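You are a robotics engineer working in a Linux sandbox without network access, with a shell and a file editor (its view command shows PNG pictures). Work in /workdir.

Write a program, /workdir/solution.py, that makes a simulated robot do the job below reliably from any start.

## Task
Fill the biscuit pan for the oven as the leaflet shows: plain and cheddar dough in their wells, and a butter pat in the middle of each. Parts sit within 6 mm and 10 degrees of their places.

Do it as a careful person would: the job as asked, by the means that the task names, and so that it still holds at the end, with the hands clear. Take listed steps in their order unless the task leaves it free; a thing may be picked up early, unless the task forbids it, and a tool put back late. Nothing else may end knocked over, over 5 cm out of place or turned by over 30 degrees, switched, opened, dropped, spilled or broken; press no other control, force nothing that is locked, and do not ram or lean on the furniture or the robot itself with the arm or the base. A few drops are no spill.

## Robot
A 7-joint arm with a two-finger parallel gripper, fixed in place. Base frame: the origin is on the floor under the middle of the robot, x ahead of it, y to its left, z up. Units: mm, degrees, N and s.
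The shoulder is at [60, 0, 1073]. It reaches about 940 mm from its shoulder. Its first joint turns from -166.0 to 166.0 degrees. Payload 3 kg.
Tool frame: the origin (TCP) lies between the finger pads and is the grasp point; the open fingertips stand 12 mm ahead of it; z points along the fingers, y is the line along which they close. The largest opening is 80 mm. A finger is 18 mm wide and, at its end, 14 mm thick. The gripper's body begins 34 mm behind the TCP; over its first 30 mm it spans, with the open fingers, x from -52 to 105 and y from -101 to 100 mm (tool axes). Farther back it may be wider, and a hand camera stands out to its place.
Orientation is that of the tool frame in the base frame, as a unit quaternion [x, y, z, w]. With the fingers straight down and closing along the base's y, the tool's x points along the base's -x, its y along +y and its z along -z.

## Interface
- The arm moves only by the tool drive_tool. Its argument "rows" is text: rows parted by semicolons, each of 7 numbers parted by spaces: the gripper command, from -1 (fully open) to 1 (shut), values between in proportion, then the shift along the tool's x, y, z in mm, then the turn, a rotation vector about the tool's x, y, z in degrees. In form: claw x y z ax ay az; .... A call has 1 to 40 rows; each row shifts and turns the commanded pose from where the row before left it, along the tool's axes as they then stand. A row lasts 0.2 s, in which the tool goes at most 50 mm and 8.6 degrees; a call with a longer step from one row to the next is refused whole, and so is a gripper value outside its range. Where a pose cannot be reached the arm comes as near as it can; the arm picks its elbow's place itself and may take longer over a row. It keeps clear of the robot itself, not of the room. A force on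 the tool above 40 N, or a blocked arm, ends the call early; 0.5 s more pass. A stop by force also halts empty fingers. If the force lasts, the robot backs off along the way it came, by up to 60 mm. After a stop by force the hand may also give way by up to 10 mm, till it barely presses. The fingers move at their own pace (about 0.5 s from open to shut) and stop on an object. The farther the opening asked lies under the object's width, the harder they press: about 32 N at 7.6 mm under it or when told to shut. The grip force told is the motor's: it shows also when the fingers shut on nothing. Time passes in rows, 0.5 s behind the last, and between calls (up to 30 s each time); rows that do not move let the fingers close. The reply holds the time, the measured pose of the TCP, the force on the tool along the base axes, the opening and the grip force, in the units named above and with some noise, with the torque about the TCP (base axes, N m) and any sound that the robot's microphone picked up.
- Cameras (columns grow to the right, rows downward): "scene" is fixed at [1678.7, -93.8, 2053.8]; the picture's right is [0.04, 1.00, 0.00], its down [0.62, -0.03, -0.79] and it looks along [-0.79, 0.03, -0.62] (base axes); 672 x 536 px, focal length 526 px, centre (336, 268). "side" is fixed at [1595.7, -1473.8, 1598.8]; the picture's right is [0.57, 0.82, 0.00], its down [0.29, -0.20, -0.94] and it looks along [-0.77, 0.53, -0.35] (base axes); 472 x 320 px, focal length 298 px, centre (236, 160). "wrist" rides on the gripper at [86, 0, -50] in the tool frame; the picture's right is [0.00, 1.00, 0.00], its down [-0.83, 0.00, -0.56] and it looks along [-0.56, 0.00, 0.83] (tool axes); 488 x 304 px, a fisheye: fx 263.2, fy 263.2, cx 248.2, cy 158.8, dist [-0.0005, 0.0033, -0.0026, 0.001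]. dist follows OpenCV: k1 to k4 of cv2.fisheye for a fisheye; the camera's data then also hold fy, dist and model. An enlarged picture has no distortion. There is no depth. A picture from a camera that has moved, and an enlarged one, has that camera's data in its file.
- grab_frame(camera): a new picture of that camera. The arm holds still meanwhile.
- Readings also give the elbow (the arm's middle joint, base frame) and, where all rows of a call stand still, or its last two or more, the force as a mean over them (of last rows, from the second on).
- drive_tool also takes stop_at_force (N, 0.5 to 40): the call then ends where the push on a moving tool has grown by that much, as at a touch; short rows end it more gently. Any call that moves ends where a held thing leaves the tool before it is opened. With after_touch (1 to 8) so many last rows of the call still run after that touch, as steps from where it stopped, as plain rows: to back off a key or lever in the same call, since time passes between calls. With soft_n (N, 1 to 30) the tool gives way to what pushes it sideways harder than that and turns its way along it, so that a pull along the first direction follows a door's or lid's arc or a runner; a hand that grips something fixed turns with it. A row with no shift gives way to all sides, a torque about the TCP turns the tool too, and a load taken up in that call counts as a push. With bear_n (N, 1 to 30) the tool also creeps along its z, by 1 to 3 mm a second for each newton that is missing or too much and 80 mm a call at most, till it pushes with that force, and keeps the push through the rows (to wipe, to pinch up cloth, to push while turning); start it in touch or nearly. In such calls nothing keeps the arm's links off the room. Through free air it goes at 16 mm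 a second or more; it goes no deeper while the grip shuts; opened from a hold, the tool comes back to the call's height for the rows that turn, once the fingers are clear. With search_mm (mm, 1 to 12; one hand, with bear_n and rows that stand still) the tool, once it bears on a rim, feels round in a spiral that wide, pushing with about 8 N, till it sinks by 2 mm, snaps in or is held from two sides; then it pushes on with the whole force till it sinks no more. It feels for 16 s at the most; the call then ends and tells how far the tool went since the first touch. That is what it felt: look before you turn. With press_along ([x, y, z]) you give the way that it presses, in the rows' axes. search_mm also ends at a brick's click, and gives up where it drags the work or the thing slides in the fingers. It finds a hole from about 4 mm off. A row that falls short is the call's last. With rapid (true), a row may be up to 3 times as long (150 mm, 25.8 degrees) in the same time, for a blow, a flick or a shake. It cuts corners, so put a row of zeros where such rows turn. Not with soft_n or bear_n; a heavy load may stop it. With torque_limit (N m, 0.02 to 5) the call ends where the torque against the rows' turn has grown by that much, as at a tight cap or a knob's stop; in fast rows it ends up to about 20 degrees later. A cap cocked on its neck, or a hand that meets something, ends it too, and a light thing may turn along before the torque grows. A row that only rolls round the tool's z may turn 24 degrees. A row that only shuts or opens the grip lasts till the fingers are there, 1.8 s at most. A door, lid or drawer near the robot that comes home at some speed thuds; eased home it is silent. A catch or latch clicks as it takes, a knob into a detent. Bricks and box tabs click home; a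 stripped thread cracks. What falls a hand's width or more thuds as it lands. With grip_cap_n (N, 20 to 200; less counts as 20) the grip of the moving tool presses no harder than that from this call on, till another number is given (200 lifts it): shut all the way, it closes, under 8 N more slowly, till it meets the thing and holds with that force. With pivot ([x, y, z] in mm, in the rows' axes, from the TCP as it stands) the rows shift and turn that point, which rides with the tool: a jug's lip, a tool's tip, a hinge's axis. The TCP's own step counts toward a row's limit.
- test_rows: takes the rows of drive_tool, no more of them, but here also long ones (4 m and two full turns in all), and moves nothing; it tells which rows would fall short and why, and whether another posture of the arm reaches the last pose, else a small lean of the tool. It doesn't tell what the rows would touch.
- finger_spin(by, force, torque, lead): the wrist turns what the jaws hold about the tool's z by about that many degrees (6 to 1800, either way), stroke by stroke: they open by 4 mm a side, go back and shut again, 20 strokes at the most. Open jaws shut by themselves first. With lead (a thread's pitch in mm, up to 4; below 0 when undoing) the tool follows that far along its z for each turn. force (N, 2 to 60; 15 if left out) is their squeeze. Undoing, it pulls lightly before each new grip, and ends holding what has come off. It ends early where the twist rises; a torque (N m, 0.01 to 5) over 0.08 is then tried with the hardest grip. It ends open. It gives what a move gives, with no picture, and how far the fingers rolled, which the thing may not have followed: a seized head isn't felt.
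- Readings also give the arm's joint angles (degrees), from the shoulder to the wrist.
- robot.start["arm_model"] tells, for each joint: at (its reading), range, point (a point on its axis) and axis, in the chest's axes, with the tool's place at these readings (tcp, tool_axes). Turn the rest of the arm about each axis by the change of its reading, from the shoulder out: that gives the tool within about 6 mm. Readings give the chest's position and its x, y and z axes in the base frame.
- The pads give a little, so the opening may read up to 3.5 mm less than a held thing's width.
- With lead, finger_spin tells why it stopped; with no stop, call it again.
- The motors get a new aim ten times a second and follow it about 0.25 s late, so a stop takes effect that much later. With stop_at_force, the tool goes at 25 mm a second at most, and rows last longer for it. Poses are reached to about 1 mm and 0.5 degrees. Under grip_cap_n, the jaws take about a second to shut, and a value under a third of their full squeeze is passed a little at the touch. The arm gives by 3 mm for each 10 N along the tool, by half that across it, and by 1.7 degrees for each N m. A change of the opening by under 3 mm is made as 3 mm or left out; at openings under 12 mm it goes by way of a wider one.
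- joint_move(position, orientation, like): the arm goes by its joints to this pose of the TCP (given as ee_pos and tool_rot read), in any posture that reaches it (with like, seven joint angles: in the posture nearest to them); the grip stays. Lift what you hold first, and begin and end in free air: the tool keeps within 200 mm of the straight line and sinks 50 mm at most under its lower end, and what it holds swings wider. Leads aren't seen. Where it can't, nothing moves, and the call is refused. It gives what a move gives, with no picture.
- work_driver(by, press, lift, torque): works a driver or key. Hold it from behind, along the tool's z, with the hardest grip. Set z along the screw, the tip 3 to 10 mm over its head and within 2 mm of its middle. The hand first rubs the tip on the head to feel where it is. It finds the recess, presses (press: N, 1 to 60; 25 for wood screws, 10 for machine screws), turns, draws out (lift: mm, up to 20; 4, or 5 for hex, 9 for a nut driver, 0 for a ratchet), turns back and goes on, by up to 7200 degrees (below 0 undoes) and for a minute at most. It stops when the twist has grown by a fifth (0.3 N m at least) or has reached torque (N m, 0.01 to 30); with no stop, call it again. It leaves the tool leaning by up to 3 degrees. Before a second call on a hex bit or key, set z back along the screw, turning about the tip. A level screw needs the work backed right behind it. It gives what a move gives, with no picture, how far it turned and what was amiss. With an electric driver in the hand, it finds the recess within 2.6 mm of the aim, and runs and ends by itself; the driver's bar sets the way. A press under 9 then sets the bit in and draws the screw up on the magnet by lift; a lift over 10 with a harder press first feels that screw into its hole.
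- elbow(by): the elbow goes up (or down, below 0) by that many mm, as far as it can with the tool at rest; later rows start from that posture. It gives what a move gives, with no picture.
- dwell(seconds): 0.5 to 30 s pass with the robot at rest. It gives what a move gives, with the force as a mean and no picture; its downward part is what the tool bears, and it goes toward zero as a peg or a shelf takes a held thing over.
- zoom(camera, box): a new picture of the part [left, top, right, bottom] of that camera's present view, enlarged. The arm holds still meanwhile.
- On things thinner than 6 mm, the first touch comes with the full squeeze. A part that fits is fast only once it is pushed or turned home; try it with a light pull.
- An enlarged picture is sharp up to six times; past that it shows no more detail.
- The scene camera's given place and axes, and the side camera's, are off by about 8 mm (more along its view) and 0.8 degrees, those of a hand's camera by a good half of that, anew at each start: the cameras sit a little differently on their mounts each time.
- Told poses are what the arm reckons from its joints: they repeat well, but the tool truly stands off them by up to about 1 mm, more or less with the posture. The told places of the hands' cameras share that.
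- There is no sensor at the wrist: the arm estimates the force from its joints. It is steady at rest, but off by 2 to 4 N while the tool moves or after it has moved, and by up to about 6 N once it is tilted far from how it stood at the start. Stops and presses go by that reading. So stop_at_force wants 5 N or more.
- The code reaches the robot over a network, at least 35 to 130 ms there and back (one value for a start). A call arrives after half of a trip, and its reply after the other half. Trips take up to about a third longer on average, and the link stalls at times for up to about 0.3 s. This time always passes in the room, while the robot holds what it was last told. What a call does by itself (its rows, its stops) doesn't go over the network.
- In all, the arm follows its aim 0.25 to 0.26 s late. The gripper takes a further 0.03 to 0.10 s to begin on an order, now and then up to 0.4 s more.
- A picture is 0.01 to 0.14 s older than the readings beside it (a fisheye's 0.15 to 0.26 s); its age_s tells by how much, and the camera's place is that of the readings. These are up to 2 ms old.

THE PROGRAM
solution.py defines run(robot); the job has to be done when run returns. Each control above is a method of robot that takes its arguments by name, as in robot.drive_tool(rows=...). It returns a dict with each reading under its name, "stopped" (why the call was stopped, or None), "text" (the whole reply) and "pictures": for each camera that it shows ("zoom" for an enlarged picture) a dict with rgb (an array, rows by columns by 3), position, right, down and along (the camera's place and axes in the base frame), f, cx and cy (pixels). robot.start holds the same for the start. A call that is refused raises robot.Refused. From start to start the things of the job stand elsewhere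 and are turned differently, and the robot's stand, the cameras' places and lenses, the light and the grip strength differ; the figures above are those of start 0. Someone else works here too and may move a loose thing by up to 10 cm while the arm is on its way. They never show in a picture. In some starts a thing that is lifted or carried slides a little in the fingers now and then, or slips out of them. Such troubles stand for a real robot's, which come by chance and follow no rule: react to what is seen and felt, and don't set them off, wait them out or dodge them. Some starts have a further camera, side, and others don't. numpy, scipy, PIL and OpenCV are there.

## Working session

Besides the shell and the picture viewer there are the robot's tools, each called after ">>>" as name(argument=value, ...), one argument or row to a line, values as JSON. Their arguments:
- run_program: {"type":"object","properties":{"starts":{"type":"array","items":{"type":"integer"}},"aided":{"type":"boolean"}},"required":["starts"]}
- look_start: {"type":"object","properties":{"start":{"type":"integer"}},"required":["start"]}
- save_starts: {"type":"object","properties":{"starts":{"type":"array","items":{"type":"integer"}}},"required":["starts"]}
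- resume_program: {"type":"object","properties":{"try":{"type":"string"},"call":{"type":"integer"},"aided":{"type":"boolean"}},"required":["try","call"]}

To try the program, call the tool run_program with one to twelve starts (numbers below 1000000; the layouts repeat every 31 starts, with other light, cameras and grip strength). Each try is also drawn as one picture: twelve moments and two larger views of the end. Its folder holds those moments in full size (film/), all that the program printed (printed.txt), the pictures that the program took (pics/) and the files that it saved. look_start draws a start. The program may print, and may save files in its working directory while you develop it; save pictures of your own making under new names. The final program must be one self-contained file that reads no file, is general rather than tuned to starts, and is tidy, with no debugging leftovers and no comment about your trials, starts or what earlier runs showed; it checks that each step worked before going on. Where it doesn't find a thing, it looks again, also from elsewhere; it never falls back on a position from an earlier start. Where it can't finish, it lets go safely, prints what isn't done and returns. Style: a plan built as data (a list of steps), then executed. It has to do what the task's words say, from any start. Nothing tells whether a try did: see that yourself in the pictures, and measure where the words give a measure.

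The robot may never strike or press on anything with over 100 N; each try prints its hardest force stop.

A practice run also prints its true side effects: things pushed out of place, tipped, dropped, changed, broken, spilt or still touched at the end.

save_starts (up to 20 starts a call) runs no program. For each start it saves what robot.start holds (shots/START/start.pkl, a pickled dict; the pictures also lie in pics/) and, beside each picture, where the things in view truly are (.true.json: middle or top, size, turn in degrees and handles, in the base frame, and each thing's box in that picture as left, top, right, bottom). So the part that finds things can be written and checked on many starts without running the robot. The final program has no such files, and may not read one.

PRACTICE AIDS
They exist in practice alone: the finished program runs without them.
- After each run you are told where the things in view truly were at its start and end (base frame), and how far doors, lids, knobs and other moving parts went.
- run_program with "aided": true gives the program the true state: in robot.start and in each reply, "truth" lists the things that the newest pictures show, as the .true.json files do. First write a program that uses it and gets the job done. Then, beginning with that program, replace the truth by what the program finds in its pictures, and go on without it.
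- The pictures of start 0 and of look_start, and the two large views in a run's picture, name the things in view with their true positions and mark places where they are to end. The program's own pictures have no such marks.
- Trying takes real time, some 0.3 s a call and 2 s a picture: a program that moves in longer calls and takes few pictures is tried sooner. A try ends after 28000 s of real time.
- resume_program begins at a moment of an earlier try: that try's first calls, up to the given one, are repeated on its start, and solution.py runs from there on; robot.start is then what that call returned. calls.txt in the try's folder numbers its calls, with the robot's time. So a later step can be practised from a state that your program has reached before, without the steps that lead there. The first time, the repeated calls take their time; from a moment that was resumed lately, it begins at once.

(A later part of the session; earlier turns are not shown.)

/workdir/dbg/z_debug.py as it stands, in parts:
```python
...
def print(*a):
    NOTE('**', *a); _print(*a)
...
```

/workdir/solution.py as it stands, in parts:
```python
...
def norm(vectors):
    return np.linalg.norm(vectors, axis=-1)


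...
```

```bash
cd /workdir && md5sum solution.py && cmp solution.py runs/037_start6229/solution.py && echo "same file as last run" && cat > tmp/measure.py <<'EOF'
import numpy as np
# start: pan box middle x, y, turn; plain; cheddar; pats (x, y, turn) -- true end values from the run replies
D = {
6200:((470,404,0),[(470,360),(470,293),(529,394),(411,394)],[(411,325),(470,429),(528,326)],[(470,359,-180),(469,428,0),(410,325,0),(410,394,0),(470,292,0),(527,326,1),(530,394,0)]),
6203:((370,354,0),[(371,242),(430,344),(311,343),(370,310)],[(311,274),(371,378),(429,276)],[(371,309,180),(371,378,0),(312,274,0),(313,344,0),(430,276,0),(371,242,0),(429,344,0)]),
6204:((374,358,-1),[(371,246),(433,346),(315,350),(373,315)],[(374,383),(431,280),(312,282)],[(374,315,-1),(311,282,-1),(316,350,-1),(369,247,-1),(374,383,-1),(431,281,-2),(433,347,-2)]),
6205:((370,354,0),[(371,310),(371,242),(311,343),(430,342)],[(430,276),(371,378),(311,275)],[(371,310,-180),(372,377,0),(311,276,0),(429,277,0),(371,243,0),(430,343,0),(312,345,0)]),
6207:((470,354,0),[(470,241),(528,344),(411,344),(469,310)],[(411,277),(529,276),(471,378)],[(470,310,90),(411,276,0),(412,344,0),(471,241,0),(471,378,0),(530,276,0),(528,343,0)]),
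6209:((470,355,0),[(528,344),(470,309),(470,242),(410,343)],[(529,276),(469,377),(411,277)],[(470,310,-90),(469,242,-90),(411,344,0),(410,277,90),(529,276,0),(468,377,0),(528,344,0)]),
6212:((370,405,0),[(369,360),(312,395),(430,393),(371,294)],[(431,325),(371,427),(311,326)],[(369,361,90),(371,428,-90),(370,293,90),(312,394,0),(309,326,0),(432,326,-180),(428,394,90)]),
6214:((370,455,0),[(370,341),(428,444),(371,409),(312,443)],[(429,375),(370,477),(312,377)],[(370,477,0),(311,443,0),(370,408,0),(311,376,0),(370,341,0),(427,444,-180),(428,375,0)]),
6215:((525,372,0),[(466,360),(525,259),(584,362),(526,326)],[(525,395),(466,292),(586,293)],[(525,327,0),(466,360,0),(524,395,0),(465,293,1),(585,293,0),(525,261,0),(583,361,1)]),
6216:((420,454,0),[(420,342),(420,409),(478,443),(360,444)],[(362,376),(420,478),(480,374)],[(420,409,0),(420,476,0),(362,375,0),(360,443,0),(420,341,0),(480,443,0),(480,375,0)]),
6217:((370,405,0),[(370,293),(370,361),(429,395),(313,394)],[(429,326),(371,428),(311,326)],[(370,360,0),(311,326,0),(311,394,0),(370,293,0),(371,428,0),(429,326,0),(429,394,0)]),
6218:((520,304,0),[(461,293),(579,294),(519,192),(520,260)],[(459,225),(520,327),(579,225)],[(520,260,0),(460,227,180),(462,294,0),(519,191,0),(578,226,0),(521,327,-90),(579,294,0)]),
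6219:((420,404,0),[(420,361),(420,292),(479,394),(362,395)],[(479,326),(420,429),(361,326)],[(421,361,-90),(362,395,0),(420,293,0),(361,327,0),(479,327,0),(421,429,180),(480,394,-1)]),
6220:((470,305,0),[(471,193),(410,294),(529,293),(471,259)],[(529,226),(471,327),(412,226)],[(468,259,91),(469,327,-179),(409,227,1),(411,293,0),(469,192,1),(528,293,-90),(530,225,0)]),
6221:((370,454,0),[(311,445),(369,342),(429,444),(370,411)],[(369,478),(311,377),(429,376)],[(373,410,-179),(369,477,1),(312,378,0),(314,444,0),(370,342,0),(429,377,180),(429,443,90)]),
6223:((470,404,0),[(528,394),(412,394),(469,292),(470,360)],[(470,427),(411,326),(529,326)],[(470,360,180),(410,393,90),(470,427,0),(411,326,0),(529,326,0),(469,292,0),(529,394,0)]),
6224:((470,305,0),[(411,294),(470,260),(529,295),(471,193)],[(410,225),(470,327),(531,225)],[(528,294,91),(410,293,0),(471,193,0),(409,226,0),(530,225,1),(468,260,90),(470,327,90)]),
6225:((379,470,-2),[(437,457),(376,357),(320,461),(378,426)],[(317,393),(379,493),(435,389)],[(380,425,88),(379,492,-2),(437,457,-92),(321,461,-2),(434,390,-2),(318,393,-2),(375,359,-2)]),
6226:((420,404,0),[(361,394),(420,359),(421,292),(480,394)],[(362,325),(420,428),(478,325)],[(420,358,0),(361,393,0),(421,292,90),(362,325,0),(480,394,0),(420,427,-180),(479,326,0)]),
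6228:((470,354,0),[(412,343),(470,241),(529,343),(469,309)],[(529,275),(471,378),(410,274)],[(470,308,-90),(471,377,0),(412,343,0),(413,274,0),(471,241,0),(530,275,0),(530,343,90)]),
6229:((529,340,1),[(530,230),(470,331),(588,332),(529,297)],[(528,366),(472,262),(590,264)],[(531,297,-178),(589,331,-89),(530,364,1),(531,228,1),(470,330,1),(589,265,-179),(471,261,1)]),
}
def u(a): return np.array([np.cos(np.radians(a)), np.sin(np.radians(a))])
worst=np.zeros(4); good=0
for s,((x,y,t),pl,ch,pa) in D.items():
    c=np.array([x,y])-44.5*u(90+t)
    W=np.array([c]+[c+68*u(90+t+60*i) for i in range(6)])
    def match(P,idx):
        d=np.linalg.norm(np.array(P)[:,None,:2]-W[idx],axis=-1)
        assert sorted(d.argmin(1))==list(range(len(idx)))
        return d.min(1).max()
    r=max(match(pl,[0,2,4,6]),match(ch,[1,3,5])); p=match(pa,list(range(7)))
    pd=np.linalg.norm(np.array(pa)[:,None,:2]-np.array(pl+ch),axis=-1).min(1).max()
    a=max(abs((q[2]-t+45)%90-45) for q in pa)
    ok=max(r,p,pd)<6 and a<10; good+=ok; worst=np.maximum(worst,[r,p,pd,a])
    print(s,f"round-well {r:.1f}  pat-well {p:.1f}  pat-dough {pd:.1f}  pat turn {a:.0f}",'ok' if ok else 'FAIL')
print(good,'of',len(D),'worst',worst.round(1))
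EOF
python3 tmp/measure.py; grep -H . runs/03[67]_start*/printed.txt | grep -v "is filled"; grep -nE "open\(|truth|pickle|imwrite|debug" solution.py
```

```text
229df7f902399f1f03ad364a01c69362  solution.py
same file as last run
6200 round-well 1.5  pat-well 2.0  pat-dough 1.4  pat turn 1 ok
6203 round-well 1.5  pat-well 2.0  pat-dough 2.2  pat turn 0 ok
6204 round-well 2.3  pat-well 3.4  pat-dough 2.2  pat turn 1 ok
6205 round-well 1.9  pat-well 2.1  pat-dough 2.2  pat turn 0 ok
6207 round-well 1.5  pat-well 1.2  pat-dough 1.0  pat turn 0 ok
6209 round-well 1.9  pat-well 2.5  pat-dough 1.4  pat turn 0 ok
6212 round-well 2.6  pat-well 3.2  pat-dough 2.2  pat turn 0 ok
6214 round-well 1.8  pat-well 2.5  pat-dough 1.4  pat turn 0 ok
6215 round-well 2.2  pat-well 1.5  pat-dough 2.0  pat turn 1 ok
6216 round-well 1.9  pat-well 1.5  pat-dough 2.0  pat turn 0 ok
6217 round-well 2.0  pat-well 1.1  pat-dough 2.0  pat turn 0 ok
6218 round-well 2.2  pat-well 1.9  pat-dough 2.2  pat turn 0 ok
6219 round-well 1.7  pat-well 1.8  pat-dough 1.0  pat turn 1 ok
6220 round-well 1.8  pat-well 2.5  pat-dough 3.2  pat turn 1 ok
6221 round-well 1.5  pat-well 3.0  pat-dough 3.2  pat turn 1 ok
6223 round-well 1.1  pat-well 1.2  pat-dough 2.2  pat turn 0 ok
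6224 round-well 2.6  pat-well 2.2  pat-dough 2.0  pat turn 1 ok
6225 round-well 1.1  pat-well 2.6  pat-dough 2.2  pat turn 0 ok
6226 round-well 1.2  pat-well 1.5  pat-dough 1.4  pat turn 0 ok
6228 round-well 1.9  pat-well 2.4  pat-dough 3.0  pat turn 0 ok
6229 round-well 2.7  pat-well 2.5  pat-dough 2.8  pat turn 1 ok
21 of 21 worst [2.7 3.4 3.2 1. ]
runs/036_start6205/printed.txt:plain for well 2: stopped in row 5: the held thing left the tool; the commanded pose is now the measured one
runs/036_start6207/printed.txt:cheddar for well 3: the piece isn't where it was
runs/036_start6209/printed.txt:plain for well 2: the piece isn't where it was
runs/036_start6209/printed.txt:cheddar for well 1: there is no room to set the piece down
runs/036_start6215/printed.txt:cheddar for well 1: stopped in row 4: the held thing left the tool; the commanded pose is now the measured one
runs/036_start6215/printed.txt:cheddar for well 1: stopped in row 4: the held thing left the tool; the commanded pose is now the measured one
runs/036_start6216/printed.txt:plain for well 6: stopped in row 6: the held thing left the tool; the commanded pose is now the measured one
runs/036_start6216/printed.txt:cheddar for well 1: stopped in row 11: the held thing left the tool; the commanded pose is now the measured one
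runs/037_start6221/printed.txt:butter for well 3: the piece isn't where it was
runs/037_start6226/printed.txt:plain for well 6: the piece isn't where it was
```

View /workdir/runs/037_start6221/film.png

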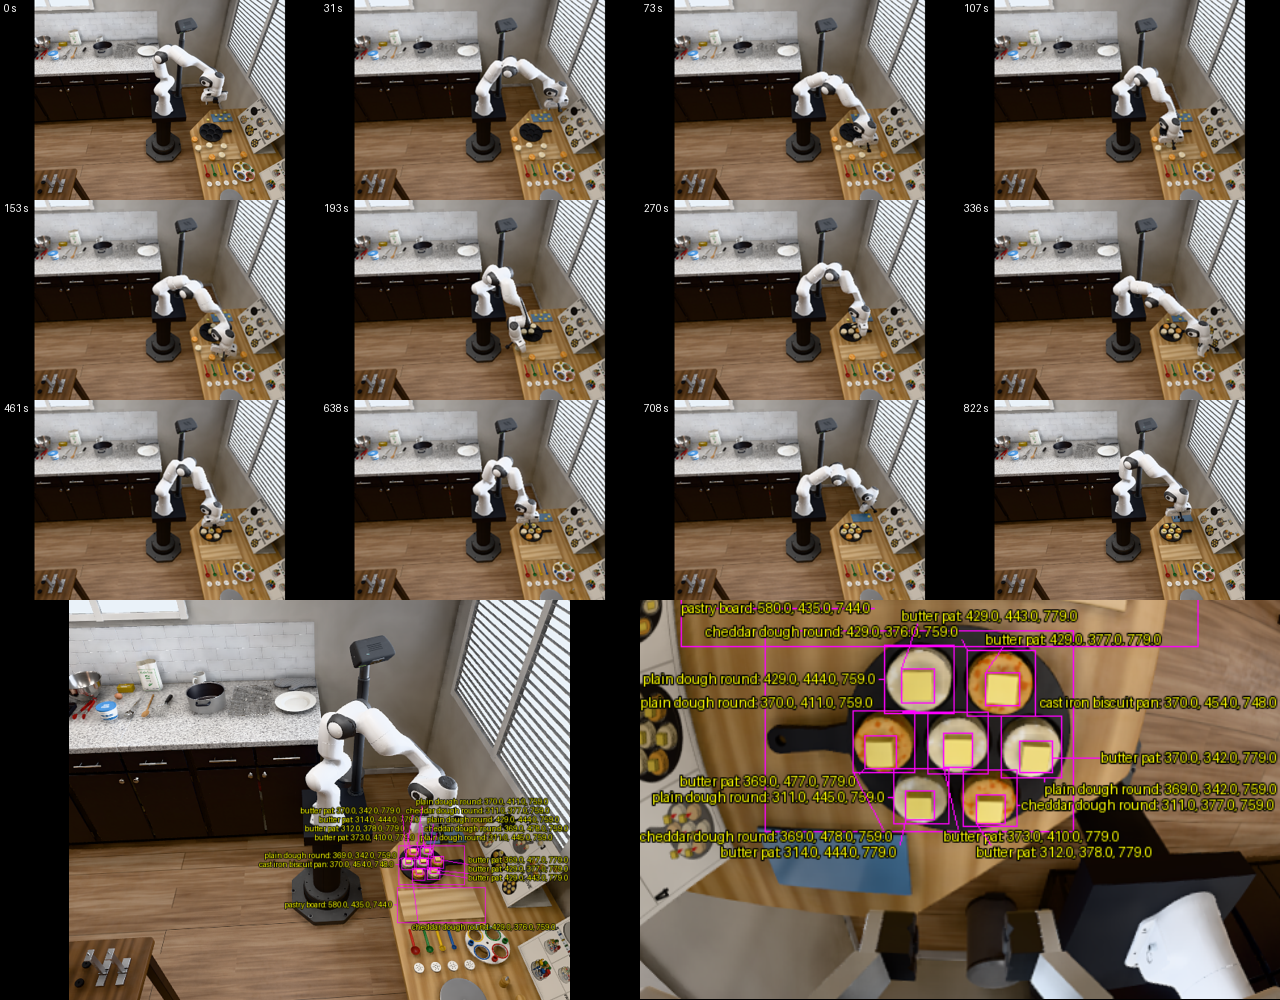

